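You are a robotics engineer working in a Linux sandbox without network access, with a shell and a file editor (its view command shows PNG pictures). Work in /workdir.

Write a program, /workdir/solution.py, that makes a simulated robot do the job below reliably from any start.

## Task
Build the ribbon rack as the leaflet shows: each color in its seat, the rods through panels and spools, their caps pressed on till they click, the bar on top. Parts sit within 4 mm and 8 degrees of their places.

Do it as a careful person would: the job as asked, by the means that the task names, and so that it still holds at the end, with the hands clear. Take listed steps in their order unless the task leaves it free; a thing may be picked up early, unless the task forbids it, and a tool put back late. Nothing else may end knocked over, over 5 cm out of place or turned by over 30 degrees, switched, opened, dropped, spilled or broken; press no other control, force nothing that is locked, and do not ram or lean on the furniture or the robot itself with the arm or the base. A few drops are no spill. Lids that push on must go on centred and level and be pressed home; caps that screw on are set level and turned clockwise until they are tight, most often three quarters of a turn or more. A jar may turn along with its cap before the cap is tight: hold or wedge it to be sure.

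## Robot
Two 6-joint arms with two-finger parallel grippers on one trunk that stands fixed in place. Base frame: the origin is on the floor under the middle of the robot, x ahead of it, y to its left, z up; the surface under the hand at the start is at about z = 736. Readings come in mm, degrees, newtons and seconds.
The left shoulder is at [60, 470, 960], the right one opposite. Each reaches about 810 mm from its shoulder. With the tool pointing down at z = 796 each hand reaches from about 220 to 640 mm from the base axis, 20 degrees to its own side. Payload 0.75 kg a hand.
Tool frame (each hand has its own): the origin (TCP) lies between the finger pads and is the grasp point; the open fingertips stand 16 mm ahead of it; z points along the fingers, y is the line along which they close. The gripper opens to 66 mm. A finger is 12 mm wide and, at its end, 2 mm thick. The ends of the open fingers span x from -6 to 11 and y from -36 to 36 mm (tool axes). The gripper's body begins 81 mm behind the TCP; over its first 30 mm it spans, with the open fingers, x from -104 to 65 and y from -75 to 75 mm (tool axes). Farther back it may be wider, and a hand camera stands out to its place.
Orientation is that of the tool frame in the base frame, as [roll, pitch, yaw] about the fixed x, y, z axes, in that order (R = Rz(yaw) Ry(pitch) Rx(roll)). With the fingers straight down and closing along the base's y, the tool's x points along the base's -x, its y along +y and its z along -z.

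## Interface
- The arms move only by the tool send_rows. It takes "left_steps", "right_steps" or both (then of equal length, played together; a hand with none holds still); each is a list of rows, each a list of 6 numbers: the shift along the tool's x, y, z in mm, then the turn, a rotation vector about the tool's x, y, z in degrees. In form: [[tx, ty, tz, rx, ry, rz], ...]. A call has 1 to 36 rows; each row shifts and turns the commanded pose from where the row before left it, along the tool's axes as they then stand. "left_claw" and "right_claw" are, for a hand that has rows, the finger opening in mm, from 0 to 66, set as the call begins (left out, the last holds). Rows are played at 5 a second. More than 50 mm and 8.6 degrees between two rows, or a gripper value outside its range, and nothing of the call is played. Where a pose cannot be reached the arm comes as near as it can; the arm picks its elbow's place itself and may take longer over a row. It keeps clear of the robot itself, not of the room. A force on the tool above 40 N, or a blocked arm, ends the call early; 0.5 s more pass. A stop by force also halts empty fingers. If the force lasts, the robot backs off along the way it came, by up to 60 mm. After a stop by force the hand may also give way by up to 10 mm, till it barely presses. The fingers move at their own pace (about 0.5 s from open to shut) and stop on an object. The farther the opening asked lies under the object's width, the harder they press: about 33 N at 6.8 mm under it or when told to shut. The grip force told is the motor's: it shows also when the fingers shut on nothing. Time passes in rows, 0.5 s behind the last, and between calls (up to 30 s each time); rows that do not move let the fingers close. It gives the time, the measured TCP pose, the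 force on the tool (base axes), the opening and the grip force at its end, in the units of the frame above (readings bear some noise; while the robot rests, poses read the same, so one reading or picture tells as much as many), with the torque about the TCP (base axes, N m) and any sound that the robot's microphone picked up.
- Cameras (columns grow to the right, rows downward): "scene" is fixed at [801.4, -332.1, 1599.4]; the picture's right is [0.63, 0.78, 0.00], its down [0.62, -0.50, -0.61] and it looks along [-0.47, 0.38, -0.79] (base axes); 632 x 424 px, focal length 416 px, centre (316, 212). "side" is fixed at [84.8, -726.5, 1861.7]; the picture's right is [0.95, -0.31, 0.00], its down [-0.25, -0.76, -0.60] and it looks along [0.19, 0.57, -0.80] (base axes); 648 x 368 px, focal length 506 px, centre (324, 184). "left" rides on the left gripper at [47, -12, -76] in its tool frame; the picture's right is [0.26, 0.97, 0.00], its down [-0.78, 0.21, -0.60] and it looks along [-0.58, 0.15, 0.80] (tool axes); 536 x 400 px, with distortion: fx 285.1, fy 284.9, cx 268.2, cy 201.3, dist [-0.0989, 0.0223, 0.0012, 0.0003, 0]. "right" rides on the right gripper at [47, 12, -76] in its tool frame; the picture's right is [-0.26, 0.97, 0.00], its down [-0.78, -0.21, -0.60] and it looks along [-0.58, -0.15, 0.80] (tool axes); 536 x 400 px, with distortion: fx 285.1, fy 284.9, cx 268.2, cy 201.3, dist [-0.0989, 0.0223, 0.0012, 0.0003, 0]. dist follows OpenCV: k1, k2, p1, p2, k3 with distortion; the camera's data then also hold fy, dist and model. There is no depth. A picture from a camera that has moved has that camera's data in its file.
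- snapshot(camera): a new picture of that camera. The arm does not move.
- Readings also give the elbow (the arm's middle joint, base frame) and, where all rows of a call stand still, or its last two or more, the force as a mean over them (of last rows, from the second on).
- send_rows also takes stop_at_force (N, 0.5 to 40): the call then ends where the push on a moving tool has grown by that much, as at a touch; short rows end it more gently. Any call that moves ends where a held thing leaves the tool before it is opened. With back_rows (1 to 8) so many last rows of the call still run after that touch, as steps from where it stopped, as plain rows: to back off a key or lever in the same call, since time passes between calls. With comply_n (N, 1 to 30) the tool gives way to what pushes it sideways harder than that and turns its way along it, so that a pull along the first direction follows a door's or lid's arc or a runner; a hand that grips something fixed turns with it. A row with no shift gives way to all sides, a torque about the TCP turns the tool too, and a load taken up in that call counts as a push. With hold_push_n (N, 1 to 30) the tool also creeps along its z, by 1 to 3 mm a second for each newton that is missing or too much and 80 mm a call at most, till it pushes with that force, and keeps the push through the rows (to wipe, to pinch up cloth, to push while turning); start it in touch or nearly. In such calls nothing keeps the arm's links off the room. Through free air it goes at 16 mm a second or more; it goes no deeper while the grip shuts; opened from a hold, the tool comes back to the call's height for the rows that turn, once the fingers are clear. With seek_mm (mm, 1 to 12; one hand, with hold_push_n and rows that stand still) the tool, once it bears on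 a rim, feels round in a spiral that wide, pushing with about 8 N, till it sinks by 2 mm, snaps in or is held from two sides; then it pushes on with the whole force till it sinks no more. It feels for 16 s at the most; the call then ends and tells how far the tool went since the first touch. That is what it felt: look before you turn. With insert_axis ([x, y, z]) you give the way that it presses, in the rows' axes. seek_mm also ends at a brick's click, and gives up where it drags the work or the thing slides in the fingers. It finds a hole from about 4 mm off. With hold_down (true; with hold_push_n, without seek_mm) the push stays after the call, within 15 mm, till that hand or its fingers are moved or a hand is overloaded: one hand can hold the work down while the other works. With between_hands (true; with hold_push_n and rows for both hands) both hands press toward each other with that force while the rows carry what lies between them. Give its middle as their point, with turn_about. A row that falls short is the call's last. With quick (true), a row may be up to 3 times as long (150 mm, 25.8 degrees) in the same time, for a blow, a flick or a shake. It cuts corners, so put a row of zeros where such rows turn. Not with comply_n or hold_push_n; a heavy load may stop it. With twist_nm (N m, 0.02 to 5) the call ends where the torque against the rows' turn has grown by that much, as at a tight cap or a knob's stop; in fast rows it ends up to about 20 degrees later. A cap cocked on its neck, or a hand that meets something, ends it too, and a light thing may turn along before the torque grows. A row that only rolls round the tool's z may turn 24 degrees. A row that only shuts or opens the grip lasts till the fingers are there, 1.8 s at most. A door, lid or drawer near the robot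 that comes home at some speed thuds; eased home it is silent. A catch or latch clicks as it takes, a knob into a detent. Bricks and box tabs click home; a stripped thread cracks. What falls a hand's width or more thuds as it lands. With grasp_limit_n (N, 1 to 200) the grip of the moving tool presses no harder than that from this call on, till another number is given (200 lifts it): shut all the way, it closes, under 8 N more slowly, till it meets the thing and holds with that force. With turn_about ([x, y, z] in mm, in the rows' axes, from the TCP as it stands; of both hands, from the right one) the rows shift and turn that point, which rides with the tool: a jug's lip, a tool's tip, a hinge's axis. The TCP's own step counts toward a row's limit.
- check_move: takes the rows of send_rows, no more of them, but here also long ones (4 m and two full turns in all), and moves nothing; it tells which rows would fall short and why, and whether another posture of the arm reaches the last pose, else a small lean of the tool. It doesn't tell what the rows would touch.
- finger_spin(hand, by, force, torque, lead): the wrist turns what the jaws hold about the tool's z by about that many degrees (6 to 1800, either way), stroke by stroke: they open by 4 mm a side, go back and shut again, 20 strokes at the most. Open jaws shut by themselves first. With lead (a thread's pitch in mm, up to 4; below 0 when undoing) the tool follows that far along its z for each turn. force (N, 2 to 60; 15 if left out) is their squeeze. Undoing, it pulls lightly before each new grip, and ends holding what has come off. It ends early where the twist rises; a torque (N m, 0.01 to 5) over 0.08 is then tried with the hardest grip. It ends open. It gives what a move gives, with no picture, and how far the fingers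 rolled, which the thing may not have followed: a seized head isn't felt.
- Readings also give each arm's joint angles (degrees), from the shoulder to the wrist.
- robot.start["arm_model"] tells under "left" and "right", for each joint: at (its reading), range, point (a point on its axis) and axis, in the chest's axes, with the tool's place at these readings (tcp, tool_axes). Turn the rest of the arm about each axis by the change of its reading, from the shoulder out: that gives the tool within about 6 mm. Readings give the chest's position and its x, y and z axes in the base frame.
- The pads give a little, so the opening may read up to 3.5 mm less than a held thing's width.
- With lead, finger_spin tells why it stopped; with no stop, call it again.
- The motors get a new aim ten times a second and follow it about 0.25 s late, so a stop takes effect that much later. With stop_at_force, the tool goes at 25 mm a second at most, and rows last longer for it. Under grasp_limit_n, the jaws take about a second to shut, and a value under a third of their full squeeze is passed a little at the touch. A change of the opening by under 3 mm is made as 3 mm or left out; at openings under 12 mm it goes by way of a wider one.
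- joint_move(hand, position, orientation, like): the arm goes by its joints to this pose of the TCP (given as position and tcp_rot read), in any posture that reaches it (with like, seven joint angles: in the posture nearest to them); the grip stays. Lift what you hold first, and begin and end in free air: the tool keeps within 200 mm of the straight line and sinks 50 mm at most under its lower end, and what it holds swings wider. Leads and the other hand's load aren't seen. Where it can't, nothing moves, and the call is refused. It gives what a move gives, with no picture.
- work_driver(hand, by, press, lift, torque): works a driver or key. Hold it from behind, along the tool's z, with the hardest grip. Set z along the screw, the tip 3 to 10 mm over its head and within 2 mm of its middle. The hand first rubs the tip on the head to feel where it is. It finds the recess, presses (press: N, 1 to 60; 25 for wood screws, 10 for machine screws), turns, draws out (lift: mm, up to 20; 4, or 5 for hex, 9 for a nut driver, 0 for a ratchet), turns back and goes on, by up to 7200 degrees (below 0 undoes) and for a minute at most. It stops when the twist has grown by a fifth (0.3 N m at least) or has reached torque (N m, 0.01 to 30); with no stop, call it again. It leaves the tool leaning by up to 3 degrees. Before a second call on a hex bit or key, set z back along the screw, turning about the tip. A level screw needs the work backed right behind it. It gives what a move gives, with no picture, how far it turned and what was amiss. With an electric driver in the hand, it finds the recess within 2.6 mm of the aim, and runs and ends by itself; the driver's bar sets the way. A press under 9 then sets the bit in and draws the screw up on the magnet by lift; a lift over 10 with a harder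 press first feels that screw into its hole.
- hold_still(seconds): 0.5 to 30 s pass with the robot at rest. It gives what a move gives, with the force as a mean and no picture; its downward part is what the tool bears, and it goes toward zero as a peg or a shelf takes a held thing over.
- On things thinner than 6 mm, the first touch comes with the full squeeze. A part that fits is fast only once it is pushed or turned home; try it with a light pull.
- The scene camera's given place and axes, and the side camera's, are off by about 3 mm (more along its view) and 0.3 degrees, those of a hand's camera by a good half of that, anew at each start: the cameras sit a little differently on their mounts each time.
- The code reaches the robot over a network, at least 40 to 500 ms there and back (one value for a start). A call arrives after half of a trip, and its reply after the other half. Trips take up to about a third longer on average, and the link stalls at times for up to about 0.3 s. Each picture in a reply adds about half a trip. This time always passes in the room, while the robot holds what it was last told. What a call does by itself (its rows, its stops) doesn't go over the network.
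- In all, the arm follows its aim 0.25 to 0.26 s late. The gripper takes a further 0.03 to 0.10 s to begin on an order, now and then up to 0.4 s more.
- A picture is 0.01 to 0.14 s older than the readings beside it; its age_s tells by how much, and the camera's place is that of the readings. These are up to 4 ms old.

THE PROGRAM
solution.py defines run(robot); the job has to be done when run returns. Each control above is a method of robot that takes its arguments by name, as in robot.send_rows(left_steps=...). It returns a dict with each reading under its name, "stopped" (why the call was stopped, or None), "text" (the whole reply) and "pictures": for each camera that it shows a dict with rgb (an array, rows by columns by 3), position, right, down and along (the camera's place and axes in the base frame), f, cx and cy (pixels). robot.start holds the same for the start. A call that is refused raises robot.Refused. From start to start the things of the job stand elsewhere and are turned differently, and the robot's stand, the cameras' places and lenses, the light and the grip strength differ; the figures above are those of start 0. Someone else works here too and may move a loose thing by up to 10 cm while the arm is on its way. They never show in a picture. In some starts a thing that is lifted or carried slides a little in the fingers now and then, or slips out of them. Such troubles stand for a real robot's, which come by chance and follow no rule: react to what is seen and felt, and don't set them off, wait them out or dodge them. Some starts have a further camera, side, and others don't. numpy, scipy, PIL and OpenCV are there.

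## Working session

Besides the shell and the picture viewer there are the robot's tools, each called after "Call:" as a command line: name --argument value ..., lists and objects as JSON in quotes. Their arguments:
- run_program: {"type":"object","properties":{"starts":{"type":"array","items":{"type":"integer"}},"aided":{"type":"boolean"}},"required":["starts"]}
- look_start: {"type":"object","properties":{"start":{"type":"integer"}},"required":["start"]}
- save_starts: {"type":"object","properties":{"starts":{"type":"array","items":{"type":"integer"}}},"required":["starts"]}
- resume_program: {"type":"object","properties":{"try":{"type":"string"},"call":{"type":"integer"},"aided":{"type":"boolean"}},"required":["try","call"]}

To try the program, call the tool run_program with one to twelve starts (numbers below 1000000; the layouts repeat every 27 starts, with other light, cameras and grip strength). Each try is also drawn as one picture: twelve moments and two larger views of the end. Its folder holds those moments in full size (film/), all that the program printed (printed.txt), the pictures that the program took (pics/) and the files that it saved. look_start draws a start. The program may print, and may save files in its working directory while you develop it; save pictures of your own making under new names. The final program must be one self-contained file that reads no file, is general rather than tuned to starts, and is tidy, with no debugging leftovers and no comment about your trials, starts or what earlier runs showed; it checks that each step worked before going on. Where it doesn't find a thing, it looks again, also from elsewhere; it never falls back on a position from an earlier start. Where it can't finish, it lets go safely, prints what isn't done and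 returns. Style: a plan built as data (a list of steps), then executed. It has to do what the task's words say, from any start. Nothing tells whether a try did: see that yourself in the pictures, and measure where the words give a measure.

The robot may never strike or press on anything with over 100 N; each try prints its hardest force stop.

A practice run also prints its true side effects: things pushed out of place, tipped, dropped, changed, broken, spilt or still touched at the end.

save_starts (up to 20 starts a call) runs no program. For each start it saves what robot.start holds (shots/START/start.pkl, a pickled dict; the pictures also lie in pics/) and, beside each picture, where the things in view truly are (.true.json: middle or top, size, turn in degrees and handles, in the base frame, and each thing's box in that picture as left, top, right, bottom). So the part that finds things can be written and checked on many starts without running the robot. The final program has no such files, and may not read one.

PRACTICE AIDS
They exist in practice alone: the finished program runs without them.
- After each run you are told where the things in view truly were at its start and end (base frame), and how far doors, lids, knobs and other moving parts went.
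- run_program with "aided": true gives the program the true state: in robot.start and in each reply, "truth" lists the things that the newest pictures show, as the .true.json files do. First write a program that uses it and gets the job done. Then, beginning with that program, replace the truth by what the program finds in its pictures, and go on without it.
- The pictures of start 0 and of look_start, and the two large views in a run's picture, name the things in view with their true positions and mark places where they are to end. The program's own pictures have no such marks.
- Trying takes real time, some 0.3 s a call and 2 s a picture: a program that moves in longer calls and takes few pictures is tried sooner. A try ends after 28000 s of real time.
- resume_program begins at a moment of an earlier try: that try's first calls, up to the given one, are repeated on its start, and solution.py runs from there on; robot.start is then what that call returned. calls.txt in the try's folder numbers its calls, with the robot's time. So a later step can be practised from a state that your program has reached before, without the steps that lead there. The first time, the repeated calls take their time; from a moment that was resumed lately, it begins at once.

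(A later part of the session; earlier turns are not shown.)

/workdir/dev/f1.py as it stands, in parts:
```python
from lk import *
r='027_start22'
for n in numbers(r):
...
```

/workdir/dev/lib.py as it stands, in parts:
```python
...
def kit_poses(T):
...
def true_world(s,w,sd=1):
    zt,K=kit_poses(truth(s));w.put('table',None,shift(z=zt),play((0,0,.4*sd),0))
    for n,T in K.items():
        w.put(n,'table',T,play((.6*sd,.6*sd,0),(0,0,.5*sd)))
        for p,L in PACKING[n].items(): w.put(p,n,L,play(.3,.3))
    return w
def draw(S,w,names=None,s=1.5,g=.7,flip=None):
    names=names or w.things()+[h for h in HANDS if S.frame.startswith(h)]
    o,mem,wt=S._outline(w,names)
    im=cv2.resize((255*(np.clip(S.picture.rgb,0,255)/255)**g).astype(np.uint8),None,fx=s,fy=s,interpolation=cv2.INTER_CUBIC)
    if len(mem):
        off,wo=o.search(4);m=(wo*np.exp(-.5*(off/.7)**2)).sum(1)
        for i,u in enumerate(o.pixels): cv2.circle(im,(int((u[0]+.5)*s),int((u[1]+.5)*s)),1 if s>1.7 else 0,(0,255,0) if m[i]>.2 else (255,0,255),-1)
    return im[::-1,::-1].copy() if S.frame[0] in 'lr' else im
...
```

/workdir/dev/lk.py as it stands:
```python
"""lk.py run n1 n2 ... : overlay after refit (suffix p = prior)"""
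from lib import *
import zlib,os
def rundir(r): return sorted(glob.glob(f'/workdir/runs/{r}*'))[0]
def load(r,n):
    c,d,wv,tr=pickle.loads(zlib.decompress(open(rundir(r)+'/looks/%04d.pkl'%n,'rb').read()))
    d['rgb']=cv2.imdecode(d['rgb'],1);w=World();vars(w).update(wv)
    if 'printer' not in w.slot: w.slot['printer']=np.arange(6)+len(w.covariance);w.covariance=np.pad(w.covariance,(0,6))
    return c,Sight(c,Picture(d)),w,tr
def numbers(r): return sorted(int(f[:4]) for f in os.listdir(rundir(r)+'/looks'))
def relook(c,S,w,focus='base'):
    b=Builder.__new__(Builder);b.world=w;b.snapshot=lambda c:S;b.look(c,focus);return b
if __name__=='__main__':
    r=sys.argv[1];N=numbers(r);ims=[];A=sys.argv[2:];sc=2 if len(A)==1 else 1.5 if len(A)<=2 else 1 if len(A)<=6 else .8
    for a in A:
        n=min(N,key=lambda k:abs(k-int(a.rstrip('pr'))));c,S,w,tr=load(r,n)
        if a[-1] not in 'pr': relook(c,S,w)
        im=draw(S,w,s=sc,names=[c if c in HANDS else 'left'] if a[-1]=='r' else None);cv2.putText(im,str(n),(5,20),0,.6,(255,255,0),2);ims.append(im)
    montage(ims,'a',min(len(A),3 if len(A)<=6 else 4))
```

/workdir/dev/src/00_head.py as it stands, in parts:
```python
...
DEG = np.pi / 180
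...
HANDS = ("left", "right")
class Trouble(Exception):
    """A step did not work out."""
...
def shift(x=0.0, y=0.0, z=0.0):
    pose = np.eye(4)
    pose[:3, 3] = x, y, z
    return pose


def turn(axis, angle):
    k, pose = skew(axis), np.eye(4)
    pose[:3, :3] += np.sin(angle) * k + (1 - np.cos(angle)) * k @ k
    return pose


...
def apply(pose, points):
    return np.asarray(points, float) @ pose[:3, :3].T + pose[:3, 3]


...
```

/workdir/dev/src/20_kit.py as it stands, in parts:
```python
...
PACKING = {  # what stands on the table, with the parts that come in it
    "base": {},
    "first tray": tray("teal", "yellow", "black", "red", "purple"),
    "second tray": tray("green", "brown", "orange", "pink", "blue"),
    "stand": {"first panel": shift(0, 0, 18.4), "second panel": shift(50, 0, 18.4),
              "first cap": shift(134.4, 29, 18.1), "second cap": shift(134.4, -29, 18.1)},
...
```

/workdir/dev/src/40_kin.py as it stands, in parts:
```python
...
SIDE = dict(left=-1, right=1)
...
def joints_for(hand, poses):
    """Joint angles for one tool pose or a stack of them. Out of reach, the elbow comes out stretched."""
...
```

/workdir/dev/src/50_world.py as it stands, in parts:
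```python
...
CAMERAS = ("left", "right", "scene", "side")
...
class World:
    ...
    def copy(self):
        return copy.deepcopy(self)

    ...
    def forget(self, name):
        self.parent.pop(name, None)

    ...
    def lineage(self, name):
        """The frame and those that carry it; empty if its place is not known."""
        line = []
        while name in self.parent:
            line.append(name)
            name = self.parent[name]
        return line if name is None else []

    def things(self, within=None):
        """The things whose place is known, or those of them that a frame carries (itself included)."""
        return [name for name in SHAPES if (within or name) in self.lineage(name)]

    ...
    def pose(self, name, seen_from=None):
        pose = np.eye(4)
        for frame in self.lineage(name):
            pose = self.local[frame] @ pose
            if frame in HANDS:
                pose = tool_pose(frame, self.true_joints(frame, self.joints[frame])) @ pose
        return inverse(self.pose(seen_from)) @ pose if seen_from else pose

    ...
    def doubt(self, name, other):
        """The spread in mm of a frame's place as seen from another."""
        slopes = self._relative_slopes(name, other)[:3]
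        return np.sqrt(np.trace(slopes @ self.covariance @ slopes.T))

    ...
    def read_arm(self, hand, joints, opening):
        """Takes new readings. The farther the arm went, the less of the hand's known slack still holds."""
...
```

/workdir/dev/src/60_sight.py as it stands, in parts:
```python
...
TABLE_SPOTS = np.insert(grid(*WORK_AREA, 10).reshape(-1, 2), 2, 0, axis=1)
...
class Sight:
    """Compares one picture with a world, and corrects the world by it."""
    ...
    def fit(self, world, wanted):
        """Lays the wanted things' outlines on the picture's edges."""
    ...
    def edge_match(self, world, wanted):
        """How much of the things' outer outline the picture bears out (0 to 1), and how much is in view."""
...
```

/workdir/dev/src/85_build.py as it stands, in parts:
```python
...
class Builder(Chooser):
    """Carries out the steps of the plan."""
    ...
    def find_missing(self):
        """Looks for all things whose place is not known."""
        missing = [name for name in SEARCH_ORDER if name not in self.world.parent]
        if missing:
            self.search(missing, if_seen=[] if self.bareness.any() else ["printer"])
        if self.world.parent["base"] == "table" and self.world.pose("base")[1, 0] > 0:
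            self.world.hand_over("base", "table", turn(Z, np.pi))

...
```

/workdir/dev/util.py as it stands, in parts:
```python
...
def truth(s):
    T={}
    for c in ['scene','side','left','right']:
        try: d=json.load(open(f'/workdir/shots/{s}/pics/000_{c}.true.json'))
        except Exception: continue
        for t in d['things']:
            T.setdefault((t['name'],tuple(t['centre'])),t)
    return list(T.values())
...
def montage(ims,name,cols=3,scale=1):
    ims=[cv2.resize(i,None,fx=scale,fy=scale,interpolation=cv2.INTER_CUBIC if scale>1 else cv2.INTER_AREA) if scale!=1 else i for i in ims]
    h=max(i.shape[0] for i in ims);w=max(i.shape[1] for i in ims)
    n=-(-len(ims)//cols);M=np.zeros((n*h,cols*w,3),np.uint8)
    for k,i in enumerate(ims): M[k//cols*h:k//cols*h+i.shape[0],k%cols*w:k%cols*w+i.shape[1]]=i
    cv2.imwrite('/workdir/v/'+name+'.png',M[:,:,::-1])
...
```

```bash
cd /workdir/dev && export OMP_NUM_THREADS=1 OPENBLAS_NUM_THREADS=1; cat > f3.py <<'E'
from lk import *
for r in sys.argv[1:]:
    print(r)
    N=numbers(r)
    for n in N[:17]+N[30::40]:
        c,S,w,tr=load(r,n)
        sd=np.sqrt(np.diag(w.covariance))
        print('%3d %-5s'%(n,c),'L',(w.arm_error['left']/DEG).round(1),(sd[w.arm_slot['left']]/DEG).round(2)[:6],'R',(w.arm_error['right']/DEG).round(1),'tz %.1f'%w.local['table'][2,3])
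E
python f3.py 027_start21 023_start21 027_start17 026_start17; head -20 ../runs/027_start21/log.txt | grep search;  head -20 ../runs/027_start17/log.txt | grep search
```

```text
027_start21
  5 side  L [0. 0. 0. 0. 0. 0. 0. 0.] [1.3 1.3 1.3 3.5 3.  3.5] R [0. 0. 0. 0. 0. 0. 0. 0.] tz 740.0
  6 scene L [0. 0. 0. 0. 0. 0. 0. 0.] [1.3 1.3 1.3 3.5 3.  3.5] R [0. 0. 0. 0. 0. 0. 0. 0.] tz 740.0
  7 right L [0. 0. 0. 0. 0. 0. 0. 0.] [1.3 1.3 1.3 3.5 3.  3.5] R [0. 0. 0. 0. 0. 0. 0. 0.] tz 740.0
  8 left  L [0. 0. 0. 0. 0. 0. 0. 0.] [1.3 1.3 1.3 3.5 3.  3.5] R [0. 0. 0. 0. 0. 0. 0. 0.] tz 740.0
 11 side  L [ 0.2  0.8  0.3  0.2 -2.4  0.9  0.   0. ] [0.84 0.85 0.98 0.62 0.85 1.04] R [ 2.   0.5  0.1 -1.  -0.5 -1.   0.   0. ] tz 742.6
 12 scene L [ 0.2  0.8  0.3  0.2 -2.4  0.9  0.   0. ] [0.84 0.85 0.98 0.62 0.85 1.04] R [ 2.   0.5  0.1 -1.  -0.5 -1.   0.   0. ] tz 742.6
 13 right L [ 0.2  0.8  0.3  0.2 -2.4  0.9  0.   0. ] [0.84 0.85 0.98 0.62 0.85 1.04] R [ 2.   0.5  0.1 -1.  -0.5 -1.   0.   0. ] tz 742.6
 14 left  L [ 0.2  0.8  0.3  0.2 -2.4  0.9  0.   0. ] [0.84 0.85 0.98 0.62 0.85 1.04] R [ 2.   0.5  0.1 -1.  -0.5 -1.   0.   0. ] tz 742.6
 17 side  L [ 1.   0.7  0.1 -0.7 -2.   1.7  0.1  0. ] [0.58 0.68 0.87 0.37 0.68 0.75] R [ 1.6  0.7 -0.5 -0.6 -0.2 -1.   0.  -0. ] tz 741.3
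 18 scene L [ 1.   0.7  0.1 -0.7 -2.   1.7  0.1  0. ] [0.58 0.68 0.87 0.37 0.68 0.75] R [ 1.6  0.7 -0.5 -0.6 -0.2 -1.   0.  -0. ] tz 741.3
 19 right L [ 1.   0.7  0.1 -0.7 -2.   1.7  0.1  0. ] [0.58 0.68 0.87 0.37 0.68 0.75] R [ 1.6  0.7 -0.5 -0.6 -0.2 -1.   0.  -0. ] tz 741.3
 20 left  L [ 1.   0.7  0.1 -0.7 -2.   1.7  0.1  0. ] [0.58 0.68 0.87 0.37 0.68 0.75] R [ 1.6  0.7 -0.5 -0.6 -0.2 -1.   0.  -0. ] tz 741.3
 23 left  L [ 1.1  0.7  0.5 -0.7 -2.1  1.8 -0.   0. ] [0.5  0.64 0.82 0.32 0.64 0.64] R [ 1.9  0.8 -0.3 -0.4 -0.4 -0.7 -0.  -0. ] tz 741.3
 25 left  L [ 0.5  0.7  0.5 -0.8 -1.8  0.8 -0.1  0.1] [0.23 0.6  0.73 0.25 0.52 0.4 ] R [ 2.4  0.9 -0.4 -0.3 -0.4 -0.2 -0.  -0. ] tz 741.4
 29 left  L [ 0.6  0.7  0.2 -0.9 -1.4  0.8 -0.1  0.1] [0.23 0.59 0.67 0.24 0.47 0.39] R [ 2.4  0.8 -0.6 -0.3 -0.2 -0.1 -0.  -0. ] tz 742.8
 31 left  L [ 0.6  0.7  0.2 -0.9 -1.4  0.8 -0.1  0.1] [0.23 0.59 0.67 0.23 0.47 0.39] R [ 2.4  0.8 -0.6 -0.3 -0.2 -0.1 -0.  -0. ] tz 742.8
 33 left  L [ 0.5  0.8  0.2 -0.9 -1.3  0.9 -0.1  0.1] [0.2  0.54 0.65 0.22 0.46 0.34] R [ 2.4  0.8 -0.6 -0.3 -0.2 -0.1 -0.  -0. ] tz 742.7
 78 left  L [ 0.7  0.8 -0.1 -1.  -1.   1.  -0.1  0. ] [0.16 0.48 0.57 0.19 0.36 0.31] R [ 1.8  0.7 -1.2 -0.3  0.2 -0.9  0.   0.1] tz 743.7
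193 right L [ 0.7  0.5 -0.3 -1.4  0.   1.6 -0.   0. ] [0.12 0.38 0.36 0.12 0.21 0.21] R [ 2.2  0.8 -1.6 -0.2  0.3 -0.6  0.   0.1] tz 744.1
308 right L [ 0.5  0.4 -0.4 -1.5  0.1  1.6 -0.   0. ] [0.1  0.33 0.3  0.1  0.16 0.2 ] R [ 1.9  1.7 -2.3 -0.4  0.6 -1.3 -0.1  0.1] tz 743.7
023_start21
  5 side  L [0. 0. 0. 0. 0. 0. 0. 0.] [1.3 1.3 1.3 3.5 3.  3.5] R [0. 0. 0. 0. 0. 0. 0. 0.] tz 740.0
  6 scene L [0. 0. 0. 0. 0. 0. 0. 0.] [1.3 1.3 1.3 3.5 3.  3.5] R [0. 0. 0. 0. 0. 0. 0. 0.] tz 740.0
  7 right L [0. 0. 0. 0. 0. 0. 0. 0.] [1.3 1.3 1.3 3.5 3.  3.5] R [0. 0. 0. 0. 0. 0. 0. 0.] tz 740.0
  8 left  L [0. 0. 0. 0. 0. 0. 0. 0.] [1.3 1.3 1.3 3.5 3.  3.5] R [0. 0. 0. 0. 0. 0. 0. 0.] tz 740.0
 11 side  L [-0.1  0.1  0.6 -1.6 -0.2  0.9  0.   0. ] [1.12 1.05 1.08 0.86 1.09 1.34] R [0. 0. 0. 0. 0. 0. 0. 0.] tz 741.9
 12 scene L [-0.1  0.1  0.6 -1.6 -0.2  0.9  0.   0. ] [1.12 1.05 1.08 0.86 1.09 1.34] R [0. 0. 0. 0. 0. 0. 0. 0.] tz 741.9
 13 right L [-0.1  0.1  0.6 -1.6 -0.2  0.9  0.   0. ] [1.12 1.05 1.08 0.86 1.09 1.34] R [0. 0. 0. 0. 0. 0. 0. 0.] tz 741.9
 14 left  L [-0.1  0.1  0.6 -1.6 -0.2  0.9  0.   0. ] [1.12 1.05 1.08 0.86 1.09 1.34] R [0. 0. 0. 0. 0. 0. 0. 0.] tz 741.9
 17 side  L [ 0.2  0.1  0.4 -1.7  0.1  1.2  0.   0. ] [0.64 0.69 0.9  0.41 0.77 0.79] R [ 1.1  0.5 -0.3 -0.5  0.1 -1.6  0.  -0. ] tz 740.9
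 18 scene L [ 0.2  0.1  0.4 -1.7  0.1  1.2  0.   0. ] [0.64 0.69 0.9  0.41 0.77 0.79] R [ 1.1  0.5 -0.3 -0.5  0.1 -1.6  0.  -0. ] tz 740.9
 19 right L [ 0.2  0.1  0.4 -1.7  0.1  1.2  0.   0. ] [0.64 0.69 0.9  0.41 0.77 0.79] R [ 1.1  0.5 -0.3 -0.5  0.1 -1.6  0.  -0. ] tz 740.9
 20 left  L [ 0.2  0.1  0.4 -1.7  0.1  1.2  0.   0. ] [0.64 0.69 0.9  0.41 0.77 0.79] R [ 1.1  0.5 -0.3 -0.5  0.1 -1.6  0.  -0. ] tz 740.9
 23 left  L [-0.1 -0.   0.4 -1.6  0.   0.9  0.   0. ] [0.52 0.65 0.81 0.33 0.66 0.66] R [ 1.   0.4 -0.1 -0.5 -0.2 -1.6 -0.  -0. ] tz 741.0
 25 left  L [ 0.3 -0.   0.3 -1.8  0.1  1.4  0.   0. ] [0.26 0.6  0.7  0.24 0.5  0.42] R [ 0.9  0.4 -0.1 -0.5 -0.1 -1.7 -0.  -0. ] tz 741.9
 29 left  L [ 0.3 -0.   0.3 -1.8  0.1  1.4  0.   0. ] [0.25 0.6  0.68 0.24 0.48 0.41] R [ 0.9  0.4 -0.1 -0.5 -0.1 -1.8 -0.  -0. ] tz 741.9
 31 left  L [ 0.3 -0.   0.3 -1.8  0.1  1.4  0.   0. ] [0.25 0.6  0.67 0.24 0.48 0.4 ] R [ 0.8  0.4 -0.1 -0.5 -0.  -1.8 -0.  -0. ] tz 741.9
 33 left  L [ 0.4  0.2  0.5 -1.8  0.2  1.5 -0.  -0. ] [0.2  0.53 0.65 0.22 0.46 0.35] R [ 0.8  0.3 -0.1 -0.5 -0.  -1.8 -0.  -0. ] tz 742.3
 74 left  L [ 0.4  0.3  0.1 -1.7  0.4  1.7 -0.  -0.1] [0.16 0.46 0.55 0.19 0.36 0.3 ] R [ 0.6  0.2 -0.3 -0.8 -0.2 -2.2  0.  -0. ] tz 743.2
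190 left  L [ 0.3  0.5  0.1 -1.7  0.5  1.6 -0.  -0.1] [0.12 0.38 0.35 0.12 0.21 0.21] R [ 0.5  0.3 -0.3 -0.8 -0.2 -2.2  0.  -0. ] tz 743.2
297 left  L [ 0.3  0.4  0.1 -1.6  0.5  1.5 -0.  -0.1] [0.09 0.33 0.29 0.1  0.16 0.19] R [ 0.5  0.3 -0.3 -0.8 -0.  -2.4  0.  -0. ] tz 743.0
393 left  L [ 0.3  0.3  0.  -1.5  0.5  1.5 -0.  -0.1] [0.08 0.29 0.26 0.08 0.13 0.18] R [ 0.5  0.2 -0.2 -0.8  0.  -2.4  0.  -0. ] tz 743.0
523 right L [ 0.3  0.2  0.  -1.4  0.5  1.4 -0.  -0. ] [0.07 0.27 0.23 0.08 0.12 0.17] R [ 0.5  0.3 -0.2 -0.7 -0.  -2.5  0.  -0.1] tz 742.5
611 right L [ 0.3  0.4 -0.1 -1.5  0.5  1.4 -0.  -0.1] [0.06 0.23 0.22 0.07 0.11 0.17] R [ 0.4  0.5 -0.2 -0.7 -0.1 -2.5 -0.  -0. ] tz 741.9
683 right L [ 0.3  0.4 -0.1 -1.5  0.5  1.4 -0.  -0.1] [0.06 0.21 0.21 0.06 0.1  0.16] R [ 0.4  0.6 -0.3 -0.7 -0.2 -2.5 -0.   0. ] tz 741.8
027_start17
  5 side  L [0. 0. 0. 0. 0. 0. 0. 0.] [1.3 1.3 1.3 3.5 3.  3.5] R [0. 0. 0. 0. 0. 0. 0. 0.] tz 740.0
  6 scene L [0. 0. 0. 0. 0. 0. 0. 0.] [1.3 1.3 1.3 3.5 3.  3.5] R [0. 0. 0. 0. 0. 0. 0. 0.] tz 740.0
  7 right L [0. 0. 0. 0. 0. 0. 0. 0.] [1.3 1.3 1.3 3.5 3.  3.5] R [0. 0. 0. 0. 0. 0. 0. 0.] tz 740.0
  8 left  L [0. 0. 0. 0. 0. 0. 0. 0.] [1.3 1.3 1.3 3.5 3.  3.5] R [0. 0. 0. 0. 0. 0. 0. 0.] tz 740.0
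 11 side  L [-0.1  0.1 -0.5  0.7 -0.8 -1.3  0.  -0. ] [0.69 0.87 1.02 0.52 0.86 0.88] R [ 0.1  0.7  0.1  2.3 -2.3 -4.1  0.   0. ] tz 735.6
 12 scene L [-0.1  0.1 -0.5  0.7 -0.8 -1.3  0.  -0. ] [0.69 0.87 1.02 0.52 0.86 0.88] R [ 0.1  0.7  0.1  2.3 -2.3 -4.1  0.   0. ] tz 735.6
 13 right L [-0.1  0.1 -0.5  0.7 -0.8 -1.3  0.  -0. ] [0.69 0.87 1.02 0.52 0.86 0.88] R [ 0.1  0.7  0.1  2.3 -2.3 -4.1  0.   0. ] tz 735.6
 14 left  L [-0.1  0.1 -0.5  0.7 -0.8 -1.3  0.  -0. ] [0.69 0.87 1.02 0.52 0.86 0.88] R [ 0.1  0.7  0.1  2.3 -2.3 -4.1  0.   0. ] tz 735.6
 17 side  L [-0.2 -0.5 -0.1  0.6 -1.3 -1.7  0.  -0. ] [0.49 0.74 0.9  0.34 0.67 0.64] R [-0.2  0.8  0.1  2.3 -2.2 -4.4  0.   0. ] tz 735.1
 18 scene L [-0.2 -0.5 -0.1  0.6 -1.3 -1.7  0.  -0. ] [0.49 0.74 0.9  0.34 0.67 0.64] R [-0.2  0.8  0.1  2.3 -2.2 -4.4  0.   0. ] tz 735.1
 19 right L [-0.2 -0.5 -0.1  0.6 -1.3 -1.7  0.  -0. ] [0.49 0.74 0.9  0.34 0.67 0.64] R [-0.2  0.8  0.1  2.3 -2.2 -4.4  0.   0. ] tz 735.1
 20 left  L [-0.2 -0.5 -0.1  0.6 -1.3 -1.7  0.  -0. ] [0.49 0.74 0.9  0.34 0.67 0.64] R [-0.2  0.8  0.1  2.3 -2.2 -4.4  0.   0. ] tz 735.1
 23 left  L [ 0.1 -0.  -0.6  0.6 -1.2 -1.4  0.  -0. ] [0.42 0.68 0.84 0.3  0.63 0.56] R [-0.5  0.6 -0.1  2.1 -1.6 -4.9  0.1 -0. ] tz 736.4
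 25 left  L [ 0.2 -0.1 -0.4  0.6 -1.3 -1.4 -0.  -0. ] [0.37 0.66 0.63 0.24 0.43 0.52] R [-0.5  0.6 -0.1  2.1 -1.7 -4.9  0.1 -0. ] tz 735.5
 29 left  L [ 0.3 -0.1 -0.3  0.6 -1.4 -1.4 -0.  -0. ] [0.36 0.65 0.58 0.23 0.41 0.51] R [-0.5  0.6 -0.1  2.1 -1.7 -4.9  0.1 -0. ] tz 735.4
 31 left  L [ 0.3 -0.1 -0.3  0.6 -1.4 -1.4 -0.  -0. ] [0.36 0.65 0.58 0.23 0.41 0.51] R [-0.5  0.7 -0.1  2.1 -1.7 -4.9  0.1 -0. ] tz 735.2
 33 left  L [ 0.2 -0.1 -0.3  0.5 -1.4 -1.4 -0.  -0. ] [0.24 0.54 0.53 0.22 0.39 0.38] R [-0.5  0.7 -0.1  2.1 -1.7 -4.9  0.1 -0. ] tz 735.0
 76 left  L [ 0.7  0.1 -0.5  0.7 -1.3 -1.   0.  -0.1] [0.17 0.5  0.49 0.19 0.34 0.31] R [-0.5  1.  -0.9  1.5 -0.6 -4.3 -0.1  0.2] tz 734.7
193 left  L [ 0.4  0.  -0.2  0.5 -1.7 -1.5 -0.  -0.1] [0.12 0.37 0.29 0.12 0.2  0.22] R [-0.5  1.7 -1.7  1.6 -0.5 -4.1 -0.1  0.2] tz 734.5
303 right L [ 0.3  0.6 -0.4  0.5 -2.1 -1.5 -0.1  0. ] [0.09 0.32 0.26 0.1  0.15 0.2 ] R [-0.8  1.5 -1.4  1.3 -0.7 -4.2 -0.1  0.2] tz 732.3
403 left  L [ 0.2  0.4 -0.3  0.5 -2.  -1.5 -0.  -0. ] [0.09 0.28 0.22 0.09 0.13 0.19] R [-0.8  1.6 -1.7  1.2 -0.4 -4.3 -0.1  0.2] tz 732.8
026_start17
  5 side  L [0. 0. 0. 0. 0. 0. 0. 0.] [1.3 1.3 1.3 3.5 3.  3.5] R [0. 0. 0. 0. 0. 0. 0. 0.] tz 740.0
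  6 scene L [0. 0. 0. 0. 0. 0. 0. 0.] [1.3 1.3 1.3 3.5 3.  3.5] R [0. 0. 0. 0. 0. 0. 0. 0.] tz 740.0
  7 right L [0. 0. 0. 0. 0. 0. 0. 0.] [1.3 1.3 1.3 3.5 3.  3.5] R [0. 0. 0. 0. 0. 0. 0. 0.] tz 740.0
  8 left  L [0. 0. 0. 0. 0. 0. 0. 0.] [1.3 1.3 1.3 3.5 3.  3.5] R [0. 0. 0. 0. 0. 0. 0. 0.] tz 740.0
 11 side  L [-0.3  0.  -0.3  0.6 -0.7 -1.7  0.  -0. ] [0.7  0.87 1.01 0.52 0.85 0.88] R [-1.2 -0.2  0.6  1.3 -0.7 -4.9 -0.   0. ] tz 734.8
 12 scene L [-0.3  0.  -0.3  0.6 -0.7 -1.7  0.  -0. ] [0.7  0.87 1.01 0.52 0.85 0.88] R [-1.2 -0.2  0.6  1.3 -0.7 -4.9 -0.   0. ] tz 734.8
 13 right L [-0.3  0.  -0.3  0.6 -0.7 -1.7  0.  -0. ] [0.7  0.87 1.01 0.52 0.85 0.88] R [-1.2 -0.2  0.6  1.3 -0.7 -4.9 -0.   0. ] tz 734.8
 14 left  L [-0.3  0.  -0.3  0.6 -0.7 -1.7  0.  -0. ] [0.7  0.87 1.01 0.52 0.85 0.88] R [-1.2 -0.2  0.6  1.3 -0.7 -4.9 -0.   0. ] tz 734.8
 17 side  L [-0.3 -0.6  0.2  0.6 -1.4 -1.9  0.   0. ] [0.5  0.73 0.89 0.34 0.66 0.65] R [-0.9  0.3  0.   0.8 -0.3 -4.4  0.   0. ] tz 734.0
 18 scene L [-0.3 -0.6  0.2  0.6 -1.4 -1.9  0.   0. ] [0.5  0.73 0.89 0.34 0.66 0.65] R [-0.9  0.3  0.   0.8 -0.3 -4.4  0.   0. ] tz 734.0
 19 right L [-0.3 -0.6  0.2  0.6 -1.4 -1.9  0.   0. ] [0.5  0.73 0.89 0.34 0.66 0.65] R [-0.9  0.3  0.   0.8 -0.3 -4.4  0.   0. ] tz 734.0
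 20 left  L [-0.3 -0.6  0.2  0.6 -1.4 -1.9  0.   0. ] [0.5  0.73 0.89 0.34 0.66 0.65] R [-0.9  0.3  0.   0.8 -0.3 -4.4  0.   0. ] tz 734.0
 23 left  L [-0.1 -0.5  0.2  0.4 -1.5 -1.7 -0.   0. ] [0.42 0.67 0.84 0.3  0.62 0.56] R [-1.1  0.2  0.2  0.8 -0.4 -4.6 -0.   0. ] tz 734.2
 25 left  L [ 0.2 -0.5  0.3  0.3 -1.7 -1.5  0.  -0. ] [0.36 0.65 0.62 0.23 0.43 0.52] R [-1.2  0.3  0.2  0.8 -0.4 -4.7 -0.   0. ] tz 734.4
 30 left  L [ 0.2 -0.5  0.3  0.3 -1.8 -1.5  0.   0. ] [0.36 0.65 0.57 0.23 0.41 0.51] R [-1.2  0.3  0.1  0.8 -0.4 -4.7 -0.   0. ] tz 734.5
 42 side  L [ 0.2 -0.5  0.2  0.3 -1.8 -1.5  0.   0. ] [0.36 0.64 0.57 0.23 0.41 0.51] R [-1.2  0.3  0.1  0.8 -0.4 -4.7 -0.   0. ] tz 734.5
 43 scene L [ 0.2 -0.5  0.2  0.3 -1.8 -1.5  0.   0. ] [0.36 0.64 0.57 0.23 0.41 0.51] R [-1.2  0.3  0.1  0.8 -0.4 -4.7 -0.   0. ] tz 734.5
111 right L [ 0.2 -0.6  0.3  0.4 -1.8 -1.5  0.  -0. ] [0.18 0.47 0.51 0.17 0.3  0.31] R [-1.   0.4 -0.2  0.6 -0.1 -4.4 -0.1  0.1] tz 734.9
202 scene L [ 0.3 -0.5  0.3  0.4 -1.8 -1.6  0.  -0. ] [0.12 0.34 0.34 0.12 0.22 0.24] R [-1.   0.   0.2  0.6 -0.1 -4.2 -0.   0. ] tz 735.5
274 scene L [ 0.3 -0.5  0.2  0.3 -1.7 -1.6  0.  -0. ] [0.11 0.29 0.31 0.1  0.2  0.22] R [-1.  -0.1  0.4  0.7 -0.1 -4.1 -0.   0. ] tz 735.3
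354 right L [ 0.4 -0.4  0.2  0.3 -1.7 -1.6  0.  -0. ] [0.1  0.26 0.29 0.09 0.19 0.2 ] R [-1.  -0.3  0.5  0.7 -0.2 -4.1 -0.   0. ] tz 735.2
420 right L [ 0.4 -0.4  0.1  0.3 -1.7 -1.6  0.  -0. ] [0.09 0.23 0.28 0.09 0.18 0.2 ] R [-1.  -0.3  0.5  0.7 -0.2 -4.1 -0.   0. ] tz 735.2
486 right L [ 0.4 -0.4  0.1  0.3 -1.7 -1.6  0.  -0.1] [0.09 0.22 0.27 0.08 0.18 0.19] R [-1.  -0.4  0.6  0.7 -0.2 -4.1 -0.   0. ] tz 735.2
577 left  L [ 0.4 -0.4  0.2  0.3 -1.8 -1.6  0.  -0. ] [0.08 0.2  0.26 0.07 0.14 0.18] R [-1.  -0.4  0.5  0.7 -0.2 -4.1 -0.   0.1] tz 735.0
662 left  L [ 0.4 -0.4  0.1  0.3 -1.8 -1.6  0.  -0. ] [0.07 0.19 0.24 0.06 0.13 0.17] R [-1.  -0.4  0.6  0.7 -0.2 -4.1 -0.   0.1] tz 735.0
728 left  L [ 0.5 -0.3  0.1  0.3 -1.7 -1.6 -0.  -0. ] [0.07 0.18 0.23 0.06 0.12 0.17] R [-1.  -0.4  0.6  0.7 -0.2 -4.1 -0.   0.1] tz 734.9
871 left  L [ 0.5 -0.3  0.1  0.3 -1.8 -1.6 -0.  -0. ] [0.06 0.16 0.17 0.05 0.1  0.16] R [-1.  -0.5  0.6  0.7 -0.2 -4.1 -0.   0.1] tz 734.7
[8] search stand 0 [0.65 0.63 0.35 0.1  0.08 0.08] side camera
[8] search second tray 0 [0.47 0.38 0.35 0.19 0.18 0.13] side camera
[8] search base 0 [0.74 0.71 0.39 0.32 0.24 0.15] scene camera
[8] search cradle 0 [0.6  0.53 0.48 0.41 0.4  0.4 ] scene camera
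[8] search first tray 0 [0.42 0.16 0.16 0.12 0.11 0.1 ] left camera
[8] search bar 0 [0.7  0.69 0.68 0.67 0.16 0.16] left camera
[8] search printer 0 [0.56 0.23 0.12 0.05 0.03 0.02] right camera
[8] search stand 0 [0.6  0.52 0.32 0.11 0.1  0.08] scene camera
[8] search second tray 0 [0.57 0.48 0.24 0.22 0.21 0.21] right camera
[8] search base 0 [0.81 0.81 0.06 0.04 0.03 0.01] scene camera
[8] search cradle 0 [0.55 0.45 0.42 0.38 0.06 0.06] left camera
[8] search first tray 0 [0.39 0.23 0.21 0.02 0.02 0.01] left camera
[8] search bar 0 [0.59 0.59 0.29 0.27 0.23 0.23] scene camera
[8] search printer 0 [0.7  0.23 0.16 0.03 0.02 0.01] side camera
```

```bash
cd /workdir/dev && cat t_search.py; cat util.py; cat t_fit.py; grep -n "printer" src/*.py
```

```text
from lk import *
import multiprocessing as mp
def job(r):
    s=int(r.split('start')[1]);N=numbers(r)[:12];L=[load(r,n) for n in N];rows=[]
    try: K=kit_poses(truth(s))[1]
    except Exception: return []
    k=-1
    for c,S,w,tr in L:
        k+=c==L[0][0]
        if k>2 or (k>0 and c not in HANDS): continue
        S.fit(w,w.things())
        for name in K:
            v=w.copy();v.forget(name);S.likeness=None
            for g in S.guesses(v,name,RESTING[kind_of(name)],[]):
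                q=S.judge(g,name);d,a=gap_between(g.local[name],K[name]);a=min(a,np.pi-a) if name in('base','bar') else a
                rows.append((r,k,c,name,q,d,a/DEG))
    return rows
if __name__=='__main__':
    R=sys.argv[1:] or ['021_start0','021_start5','021_start6','021_start7','023_start1','023_start2','023_start8','023_start11','023_start21','023_start24','018_start4']
    rows=sum(mp.Pool(2).map(job,R),[]);pickle.dump(rows,open('/tmp/search.pkl','wb'))
    for name in SEARCH_ORDER[:6]:
        good=[max([x[4] for x in rows if x[0]==r and x[3]==name and x[5]<25 and x[6]<8],default=0) for r in R]
        bad=[max([x[4] for x in rows if x[0]==r and x[3]==name and (x[5]>45 or x[6]>15)],default=0) for r in R]
        print('%-12s'%name,np.array(good),'\n     bad    ',np.array(bad))
import json,pickle,numpy as np
def truth(s):
    T={}
    for c in ['scene','side','left','right']:
        try: d=json.load(open(f'/workdir/shots/{s}/pics/000_{c}.true.json'))
        except Exception: continue
        for t in d['things']:
            T.setdefault((t['name'],tuple(t['centre'])),t)
    return list(T.values())
def start(s): return pickle.load(open(f'/workdir/shots/{s}/start.pkl','rb'))
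import cv2,glob
def lastrun(n=-1): return sorted(glob.glob('/workdir/runs/*'),key=lambda p:(int(p.split('/')[-1].split('_')[0]),p))[n]
def montage(ims,name,cols=3,scale=1):
    ims=[cv2.resize(i,None,fx=scale,fy=scale,interpolation=cv2.INTER_CUBIC if scale>1 else cv2.INTER_AREA) if scale!=1 else i for i in ims]
    h=max(i.shape[0] for i in ims);w=max(i.shape[1] for i in ims)
    n=-(-len(ims)//cols);M=np.zeros((n*h,cols*w,3),np.uint8)
    for k,i in enumerate(ims): M[k//cols*h:k//cols*h+i.shape[0],k%cols*w:k%cols*w+i.shape[1]]=i
    cv2.imwrite('/workdir/v/'+name+'.png',M[:,:,::-1])
def crop(rgb,x0,y0,w,h,s=4,flip=True,g=0.7,tick=20):
    im=rgb[::-1,::-1] if flip else rgb
    im=(255*(im[y0:y0+h,x0:x0+w]/255)**g).astype(np.uint8)
    im=cv2.resize(im,None,fx=s,fy=s,interpolation=cv2.INTER_CUBIC)
    for x in range(-(-x0//tick)*tick,x0+w,tick):
        X=int((x-x0+.5)*s);cv2.line(im,(X,0),(X,6),(0,255,255));cv2.putText(im,str(x),(X-12,18),0,0.4,(0,255,255))
    for y in range(-(-y0//tick)*tick,y0+h,tick):
        Y=int((y-y0+.5)*s);cv2.line(im,(0,Y),(6,Y),(0,255,255));cv2.putText(im,str(y),(8,Y+4),0,0.4,(0,255,255))
    return im

def plot(series,w=880,h=190,grid=1.0,title=''):
    im=np.full((h,w,3),255,np.uint8);lo=min(np.nanmin(s) for s in series);hi=max(np.nanmax(s) for s in series)+1e-9
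    Yp=lambda v:(h-6-(np.asarray(v)-lo)/(hi-lo)*(h-12))
    for g in np.arange(np.ceil(lo/grid),hi/grid)*grid:
        cv2.line(im,(0,int(Yp(g))),(w,int(Yp(g))),(215,215,215));cv2.putText(im,'%g'%round(g,3),(0,int(Yp(g))),0,.35,(0,0,0))
    for s,c in zip(series,[(0,0,255),(255,0,0),(0,160,0),(200,0,200),(0,0,0),(200,150,0)]):
        p=np.c_[np.linspace(25,w-4,len(s)),Yp(s)];cv2.polylines(im,[(p*16).astype(np.int32)],False,c,1,cv2.LINE_AA,4)
    cv2.putText(im,title,(40,12),0,.45,(0,0,0));cv2.rectangle(im,(0,0),(w-1,h-1),(0,0,0));return im
from lk import *
import lib,multiprocessing as mp
def job(r):
    log=open(rundir(r)+'/log.txt').read();out={}
    ev=collections.defaultdict(list)
    for n,name in re.findall(r'\[(\d+)\]    pursue (.*?) \[',log.split('TROUBLE')[0]): ev[int(n)].append(name)
    for n in sorted(ev):
        if not(n%5==0 or any(k in ' '.join(ev[n]) for k in('cap','panel','rod','bar')) and n%2==0): continue
        c,S,w,tr=load(r,n);b=Builder.__new__(Builder);b.world=w;lib.note=lambda *a:0
        for name in ev[n]:
            held=w.parent[name] in HANDS
            b.pursue(S,name,[play(.15,.2) if held else play(0,0)]);T=w.things(name);m,v=S.edge_match(w,T)
            if v<.3: continue
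            g=w.copy();g.local[name]=g.local[name]@shift(2.5,2.5,1.5);m2=S.edge_match(g,T)[0]
            g.loosen(name,free_play(name,play(3,2)));S.fit(g,T);e=np.abs(S._window(g,T)-S._window(w,T)).max()
            out[r,n,name]=(kind_of(name)+('' if not held else ' held' if w.parent[name]==c else ' other'),m,m2,e,w.pose(name,S.frame))
    return out
if __name__=='__main__':
    O={}
    for o in mp.Pool(2).map(job,['023_start1','023_start2','023_start8','023_start11','023_start21','021_start6']): O.update(o)
    pickle.dump(O,open('/tmp/fit_%s.pkl'%sys.argv[1],'wb'));B=pickle.load(open('/tmp/fit_old.pkl','rb'))
    for k in sorted({o[0] for o in O.values()}):
        A=np.array([(*o[1:4],*(gap_between(o[4],B[i][4]) if i in B else (0,0))) for i,o in O.items() if o[0]==k])
        print('%-12s'%k,len(A),'match',np.percentile(A[:,0],[0,10,50]),'off',np.percentile(A[:,1],[50,90]),'refit px',np.percentile(A[:,2],[50,90]),'lost %.2f'%np.mean(A[:,2]>4),'vs old',np.percentile(A[:,3],[50,90]))
src/20_kit.py:86:def printer_shape():
src/20_kit.py:116:    "printer": {}}
src/20_kit.py:125:                  printer=printer_shape, panel=panel_shape, rod=rod_shape, cap=cap_shape,
src/85_build.py:46:            self.search(missing, if_seen=[] if self.bareness.any() else ["printer"])
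```

```bash
cd /workdir/dev && export OMP_NUM_THREADS=1 OPENBLAS_NUM_THREADS=1; cat > t_cal.py <<'E'
"""replays the first search of runs and tells how far off the things are as seen from each hand over them"""
from lk import *
import lib,multiprocessing as mp
lib.note=lambda *a:0
REF={'027_start17':'026_start17','027_start21':'023_start21'}
def reference(r,L):
    s=int(r.split('start')[1])
    if r=='027_start22':
        w=true_world(s,L[0][2].copy())
        for c,S,v,tr in L:
            for h in HANDS: w.read_arm(h,v.joints[h],v.opening[h])
            S.fit(w,w.things())
        return w
    q=REF.get(r,r);w=load(q,numbers(q)[min(110,len(numbers(q))-1)])[2]
    for n in w.things():
        if n not in PACKING or n=='printer': w.forget(n)
    v=load(q,numbers(q)[12])[2];zt,K=kit_poses(truth(s))
    A=np.array([[w.pose(n)[:3,3],apply(shift(z=zt)@K[n],[0,0,0])] for n in ('first tray','second tray','stand','cradle') if n in K])
    d=np.median(A[:,0]-A[:,1],0);w=true_world(s,w);w.local['table']=shift(*d)@w.local['table'];return w
def replay(r):
    N=numbers(r);L=[]
    for n in N[:13]:
        L.append(load(r,n))
        if sum(l[0]=='left' for l in L)==3: break
    b=Builder.__new__(Builder);b.world=L[0][2].copy();b.cameras=[c for c in CAMERAS if c in {l[0] for l in L}];b.bareness=np.zeros(len(TABLE_SPOTS))
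    q=list(L)
    def travel(h,g):
        if not q: raise Trouble('needs more lookouts')
        b.world.read_arm(h,q[0][2].joints[h],q[0][2].opening[h])
    b.travel=travel;b.snapshot=lambda c:q.pop(0)[1];err=''
    try: b.find_missing()
    except Trouble as e: err=str(e)
    return b,L,err
def score(w,ref):
    out=[]
    for h,names in (('left',('first tray','base','cradle')),('right',('second tray','base','stand'))):
        for n in names:
            if not(ref.lineage(n) and w.lineage(n)): out.append((np.nan,np.nan));continue
            j=joints_for(h,shift(*ref.pose(n)[:3,3]+60*Z)@turn(Z,SIDE[h]*1.2)@turn(Y,np.pi));P=[]
            for v in (ref.copy(),w.copy()):
                v.read_arm(h,j,66);v.local[h]=np.eye(4);P.append(v.pose(n,h+' camera')[:3,3])
            out.append((np.linalg.norm(P[0]-P[1]),v.doubt(n,h+' camera')))
    return np.array(out)
def job(r):
    t=time.time();b,L,err=replay(r);t=time.time()-t;o=score(b.world,reference(r,L))
    print('%-12s'%r,o[:,0].round(1),'doubt %.1f'%np.nanmean(o[:,1]),'printer' in b.world.parent,err,'%.0fs'%t,flush=True);return o
if __name__=='__main__':
    R=sys.argv[1:] or sorted(os.path.basename(p) for p in glob.glob('/workdir/runs/02[57]_*'))
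    O=np.array(mp.Pool(2).map(job,R,1));print(np.nanpercentile(O[...,0],[50,75,90,100]))
E
sed -i "s|def rundir(r): return sorted(glob.glob(f'/workdir/runs/{r}\*'))\[0\]|def rundir(r): return sorted(glob.glob(f'/workdir/runs/{r}*'))[0]|" lk.py; timeout 560 python t_cal.py
```

```text
025_start10  [6.3 8.8 6.9 2.5 3.9 4. ] doubt 6.3 True  24s
025_start12  [3.6 6.3 3.9 2.4 6.  4.7] doubt 6.7 True  31s
025_start13  [3.3 6.4 4.7 4.3 6.2 5.3] doubt 6.3 True  29s
025_start16  [1.8 4.4 2.9 2.1 5.  3.5] doubt 6.7 True  31s
025_start19  [3.7 3.8 4.5 3.3 3.8 2.9] doubt 7.3 True  25s
025_start24  [ 2.   5.5  3.6  8.2  9.9 10.3] doubt 8.1 True  28s
025_start3   [ 2.4  1.6  nan  8.9  8.1 10.2] doubt 8.5 True needs more lookouts 31s
025_start9   [3.2 4.7 3.  3.6 4.5 4.1] doubt 6.6 True  24s
027_start14  [4.1 5.4 5.4 7.  9.  8.5] doubt 7.8 True  27s
027_start15  [4.3 5.9 4.  5.9 6.  6.1] doubt 6.9 True  31s
027_start17  [ 2.5  0.9  1.1 14.8 18.  18.3] doubt 7.0 True  24s
027_start18  [4.  6.2 5.  3.  4.3 3. ] doubt 6.5 True  24s
027_start2   [3.7 5.1 5.3 3.  7.8 6. ] doubt 7.0 True  24s
027_start20  [1.3 0.6 2.3 2.  3.7 1.9] doubt 6.9 True  31s
027_start21  [11.5 21.4 17.9  7.  12.  11.8] doubt 7.5 True  23s
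027_start22  [ 4.8 22.5 11.7  1.6  7.2  4.3] doubt 5.8 True  24s
027_start23  [3.7 9.8 6.2 4.1 5.  4.7] doubt 6.4 True  24s
027_start25  [2.7 6.8 3.8 1.8 7.2 4.7] doubt 6.0 True  24s
027_start26  [1.4 3.6 1.5 2.1 4.  3. ] doubt 6.3 True  26s
027_start4   [5.6 7.3 5.1 3.2 4.9 5.3] doubt 6.8 True  35s
[ 4.46  6.3   9.96 22.51]
```

```bash
cd /workdir/dev && export OMP_NUM_THREADS=1 OPENBLAS_NUM_THREADS=1; cat > f4.py <<'E'
from t_cal import *
ims=[]
for r in ('027_start17','027_start21','027_start22'):
    fit=Sight.fit;lastw={}
    def f(self,w,wanted):
        fit(self,w,wanted)
        if sys._getframe(1).f_code.co_name=='search' and wanted:
            roots=[n for n in wanted if n in PACKING]
            print(r,self.frame,[(n,'%.2f/%.1f'%self.edge_match(w,w.things(n))) for n in roots],'L',(w.arm_error['left'][:6]/DEG).round(1),'R',(w.arm_error['right'][:6]/DEG).round(1))
    Sight.fit=f
    b,L,err=replay(r);Sight.fit=fit
    for c,S,v,tr in L[:2]: ims.append(draw(S,b.world,s=1.25))
montage(ims,'a',2)
E
python f4.py | cut -c1-260 | grep -v "side camera \[.*),\|scene camera \[.*),"
```

```text
027_start17 side camera [('stand', '0.83/1.0')] L [0. 0. 0. 0. 0. 0.] R [0. 0. 0. 0. 0. 0.]
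027_start17 side camera [('second tray', '0.39/1.0')] L [0. 0. 0. 0. 0. 0.] R [-0.2  0.3  0.1  2.3 -1.7 -4. ]
027_start17 scene camera [('second tray', '0.24/1.0')] L [0. 0. 0. 0. 0. 0.] R [-0.2  0.3  0.1  2.3 -1.6 -4.2]
027_start17 side camera [('base', '0.57/0.7')] L [0. 0. 0. 0. 0. 0.] R [-0.1  0.4  0.2  2.3 -1.8 -4.1]
027_start17 side camera [('cradle', '0.26/0.6')] L [ 0.3 -0.3 -0.4  0.9 -0.6 -1.2] R [ 0.   0.5  0.2  2.4 -2.  -4.1]
027_start17 scene camera [('cradle', '0.80/1.0')] L [ 0.2 -0.3 -0.5  0.9 -0.8 -1.1] R [ 0.1  0.5  0.1  2.4 -2.  -4.1]
027_start17 side camera [('first tray', '0.37/1.0')] L [ 0.4  0.  -0.6  0.6 -0.7 -0.8] R [ 0.2  0.6  0.1  2.4 -2.1 -4. ]
027_start17 scene camera [('first tray', '0.72/1.0')] L [ 0.   0.1 -0.5  0.7 -0.7 -1.3] R [ 0.1  0.6  0.1  2.4 -2.2 -4. ]
027_start17 side camera [('bar', '0.62/1.0')] L [-0.   0.1 -0.6  0.7 -0.7 -1.3] R [ 0.1  0.7  0.1  2.3 -2.2 -4.1]
027_start17 scene camera [('printer', '0.00/0.0')] L [-0.1  0.1 -0.5  0.7 -0.8 -1.3] R [ 0.1  0.7  0.1  2.3 -2.3 -4.1]
027_start17 right camera [('base', '0.17/0.5'), ('first tray', '0.00/0.0'), ('second tray', '0.79/0.5'), ('stand', '0.26/1.0'), ('cradle', '0.00/0.0'), ('bar', '0.60/1.0'), ('printer', '0.00/0.0')] L [-0.1 -0.  -0.4  0.7 -0.8 -1.4] R [ 0.1  0.7  0.   2.3 -2.1 
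027_start17 left camera [('base', '0.98/1.0'), ('first tray', '0.77/1.0'), ('second tray', '0.00/0.0'), ('stand', '0.89/0.8'), ('cradle', '0.69/0.6'), ('bar', '0.86/1.0'), ('printer', '0.00/0.0')] L [-0.2 -0.5 -0.1  0.6 -1.3 -1.7] R [-0.2  0.8  0.1  2.3 -2.2 -
027_start17 right camera [('base', '0.00/0.0'), ('first tray', '0.00/0.0'), ('second tray', '0.78/0.3'), ('stand', '0.01/0.1'), ('cradle', '0.00/0.0'), ('bar', '0.00/0.0'), ('printer', '0.35/1.0')] L [ 0.2 -0.3 -0.5  0.7 -1.2 -1.3] R [-0.4  0.5 -0.1  2.1 -1.6 
027_start17 left camera [('base', '0.00/0.0'), ('first tray', '0.77/1.0'), ('second tray', '0.00/0.0'), ('stand', '0.00/0.0'), ('cradle', '0.78/1.0'), ('bar', '0.63/0.1'), ('printer', '0.00/0.0')] L [ 0.1 -0.  -0.6  0.6 -1.2 -1.4] R [-0.5  0.6 -0.1  2.1 -1.6 -
027_start21 scene camera [('stand', '0.81/1.0')] L [0. 0. 0. 0. 0. 0.] R [0. 0. 0. 0. 0. 0.]
027_start21 scene camera [('second tray', '0.65/1.0')] L [0. 0. 0. 0. 0. 0.] R [0. 0. 0. 0. 0. 0.]
027_start21 side camera [('base', '0.74/1.0')] L [0. 0. 0. 0. 0. 0.] R [0. 0. 0. 0. 0. 0.]
027_start21 side camera [('cradle', '0.77/1.0')] L [0. 0. 0. 0. 0. 0.] R [0. 0. 0. 0. 0. 0.]
027_start21 side camera [('first tray', '0.16/0.5')] L [ 0.2  0.9  0.1  0.1 -2.5  1.4] R [0. 0. 0. 0. 0. 0.]
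027_start21 scene camera [('first tray', '0.29/1.0')] L [ 0.1  0.9  0.2 -0.1 -2.4  0.5] R [0. 0. 0. 0. 0. 0.]
027_start21 side camera [('bar', '0.26/1.0')] L [ 0.1  0.8  0.3 -0.1 -2.5  0.6] R [0. 0. 0. 0. 0. 0.]
027_start21 scene camera [('bar', '0.31/1.0')] L [ 0.   0.8  0.3  0.1 -2.5  0.7] R [0. 0. 0. 0. 0. 0.]
027_start21 side camera [('printer', '0.93/0.3')] L [ 0.1  0.9  0.2  0.1 -2.5  0.8] R [ 1.7  0.5  0.1 -1.1 -0.5 -1.6]
027_start21 scene camera [('printer', '0.86/1.0')] L [ 0.2  0.8  0.3  0.2 -2.4  0.9] R [ 2.   0.5  0.1 -1.  -0.5 -1. ]
027_start21 right camera [('base', '0.96/0.8'), ('first tray', '0.00/0.0'), ('second tray', '0.71/1.0'), ('stand', '0.83/1.0'), ('cradle', '0.00/0.0'), ('bar', '0.00/0.0'), ('printer', '0.00/0.0')] L [ 0.   0.7  0.4  0.2 -2.3  0.9] R [ 1.5  0.5 -0.4 -0.6  0.  
027_start21 left camera [('base', '0.49/1.0'), ('first tray', '0.68/0.3'), ('second tray', '0.00/0.0'), ('stand', '0.06/0.8'), ('cradle', '0.41/0.6'), ('bar', '0.89/1.0'), ('printer', '0.09/0.1')] L [ 1.   0.7  0.1 -0.7 -2.   1.7] R [ 1.6  0.7 -0.5 -0.6 -0.2 -
027_start21 right camera [('base', '0.00/0.0'), ('first tray', '0.00/0.0'), ('second tray', '0.73/0.2'), ('stand', '0.83/0.2'), ('cradle', '0.00/0.0'), ('bar', '0.00/0.0'), ('printer', '0.87/1.0')] L [ 1.3  0.7  0.1 -0.7 -2.   2. ] R [ 1.5  0.6 -0.1 -0.5 -0.4 
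027_start21 left camera [('base', '0.00/0.0'), ('first tray', '0.68/0.8'), ('second tray', '0.00/0.0'), ('stand', '0.00/0.0'), ('cradle', '0.50/1.0'), ('bar', '0.84/0.5'), ('printer', '0.00/0.0')] L [ 1.1  0.7  0.5 -0.7 -2.1  1.8] R [ 1.9  0.8 -0.3 -0.4 -0.4 -
027_start22 scene camera [('stand', '0.57/1.0')] L [0. 0. 0. 0. 0. 0.] R [0. 0. 0. 0. 0. 0.]
027_start22 side camera [('second tray', '0.60/1.0')] L [0. 0. 0. 0. 0. 0.] R [ 1.5  0.6 -0.4 -3.2  0.7 -3.8]
027_start22 scene camera [('second tray', '0.10/0.4')] L [0. 0. 0. 0. 0. 0.] R [ 1.5  0.6 -0.4 -3.2  0.7 -3.8]
027_start22 scene camera [('base', '0.94/1.0')] L [0. 0. 0. 0. 0. 0.] R [ 1.7  0.7 -0.5 -3.1  0.7 -3.9]
027_start22 side camera [('cradle', '0.53/1.0')] L [-0.  -0.2  0.3 -4.  -1.2  0.6] R [ 1.6  0.6 -0.5 -3.2  0.8 -3.9]
027_start22 scene camera [('cradle', '0.57/1.0')] L [-0.1 -0.1  0.1 -3.9 -1.3  0.5] R [ 1.5  0.6 -0.5 -3.2  0.8 -3.8]
027_start22 side camera [('first tray', '0.27/1.0')] L [ 0.  -0.1  0.4 -4.2 -1.5 -0.4] R [ 1.3  0.6 -0.5 -3.4  0.7 -4.2]
027_start22 scene camera [('first tray', '0.23/1.0')] L [ 0.5 -0.2  0.2 -4.1 -1.4 -0.1] R [ 1.1  0.4 -0.5 -3.5  1.1 -4.3]
027_start22 scene camera [('bar', '0.88/1.0')] L [ 0.6 -0.2  0.1 -4.1 -1.4  0.1] R [ 1.1  0.3 -0.5 -3.5  1.2 -4.3]
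027_start22 side camera [('printer', '0.00/0.0')] L [ 0.7 -0.2  0.2 -4.  -1.4  0.1] R [ 0.8  0.5 -0.7 -3.3  1.4 -4.6]
027_start22 scene camera [('printer', '0.79/1.0')] L [ 0.6 -0.1  0.2 -4.1 -1.4  0. ] R [ 0.8  0.6 -0.7 -3.2  1.3 -4.1]
027_start22 right camera [('base', '0.97/0.5'), ('first tray', '0.00/0.0'), ('second tray', '0.78/0.9'), ('stand', '0.80/1.0'), ('cradle', '0.00/0.0'), ('bar', '0.84/1.0'), ('printer', '0.41/0.3')] L [ 0.1 -0.2  0.2 -4.  -1.4 -0.5] R [ 0.5  0.4 -0.5 -3.1  0.7 
027_start22 left camera [('base', '0.42/1.0'), ('first tray', '0.72/0.6'), ('second tray', '0.00/0.0'), ('stand', '0.28/0.2'), ('cradle', '0.71/0.8'), ('bar', '0.70/1.0'), ('printer', '0.00/0.0')] L [ 0.4 -0.1  0.3 -4.3 -1.8 -0.3] R [ 0.4  0.3 -0.3 -3.2  0.6 -
027_start22 right camera [('base', '0.00/0.0'), ('first tray', '0.00/0.0'), ('second tray', '0.75/0.8'), ('stand', '0.88/0.2'), ('cradle', '0.00/0.0'), ('bar', '0.00/0.0'), ('printer', '0.87/1.0')] L [ 0.3 -0.1  0.4 -4.3 -1.9 -0.4] R [ 0.4  0.2 -0.4 -3.1  0.6 
027_start22 left camera [('base', '0.00/0.0'), ('first tray', '0.73/1.0'), ('second tray', '0.00/0.0'), ('stand', '0.00/0.0'), ('cradle', '0.73/1.0'), ('bar', '0.02/0.1'), ('printer', '0.00/0.0')] L [ 0.5 -0.1  0.2 -4.5 -2.1 -0.2] R [ 0.2  0.2 -0.4 -3.1  0.5 -
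```

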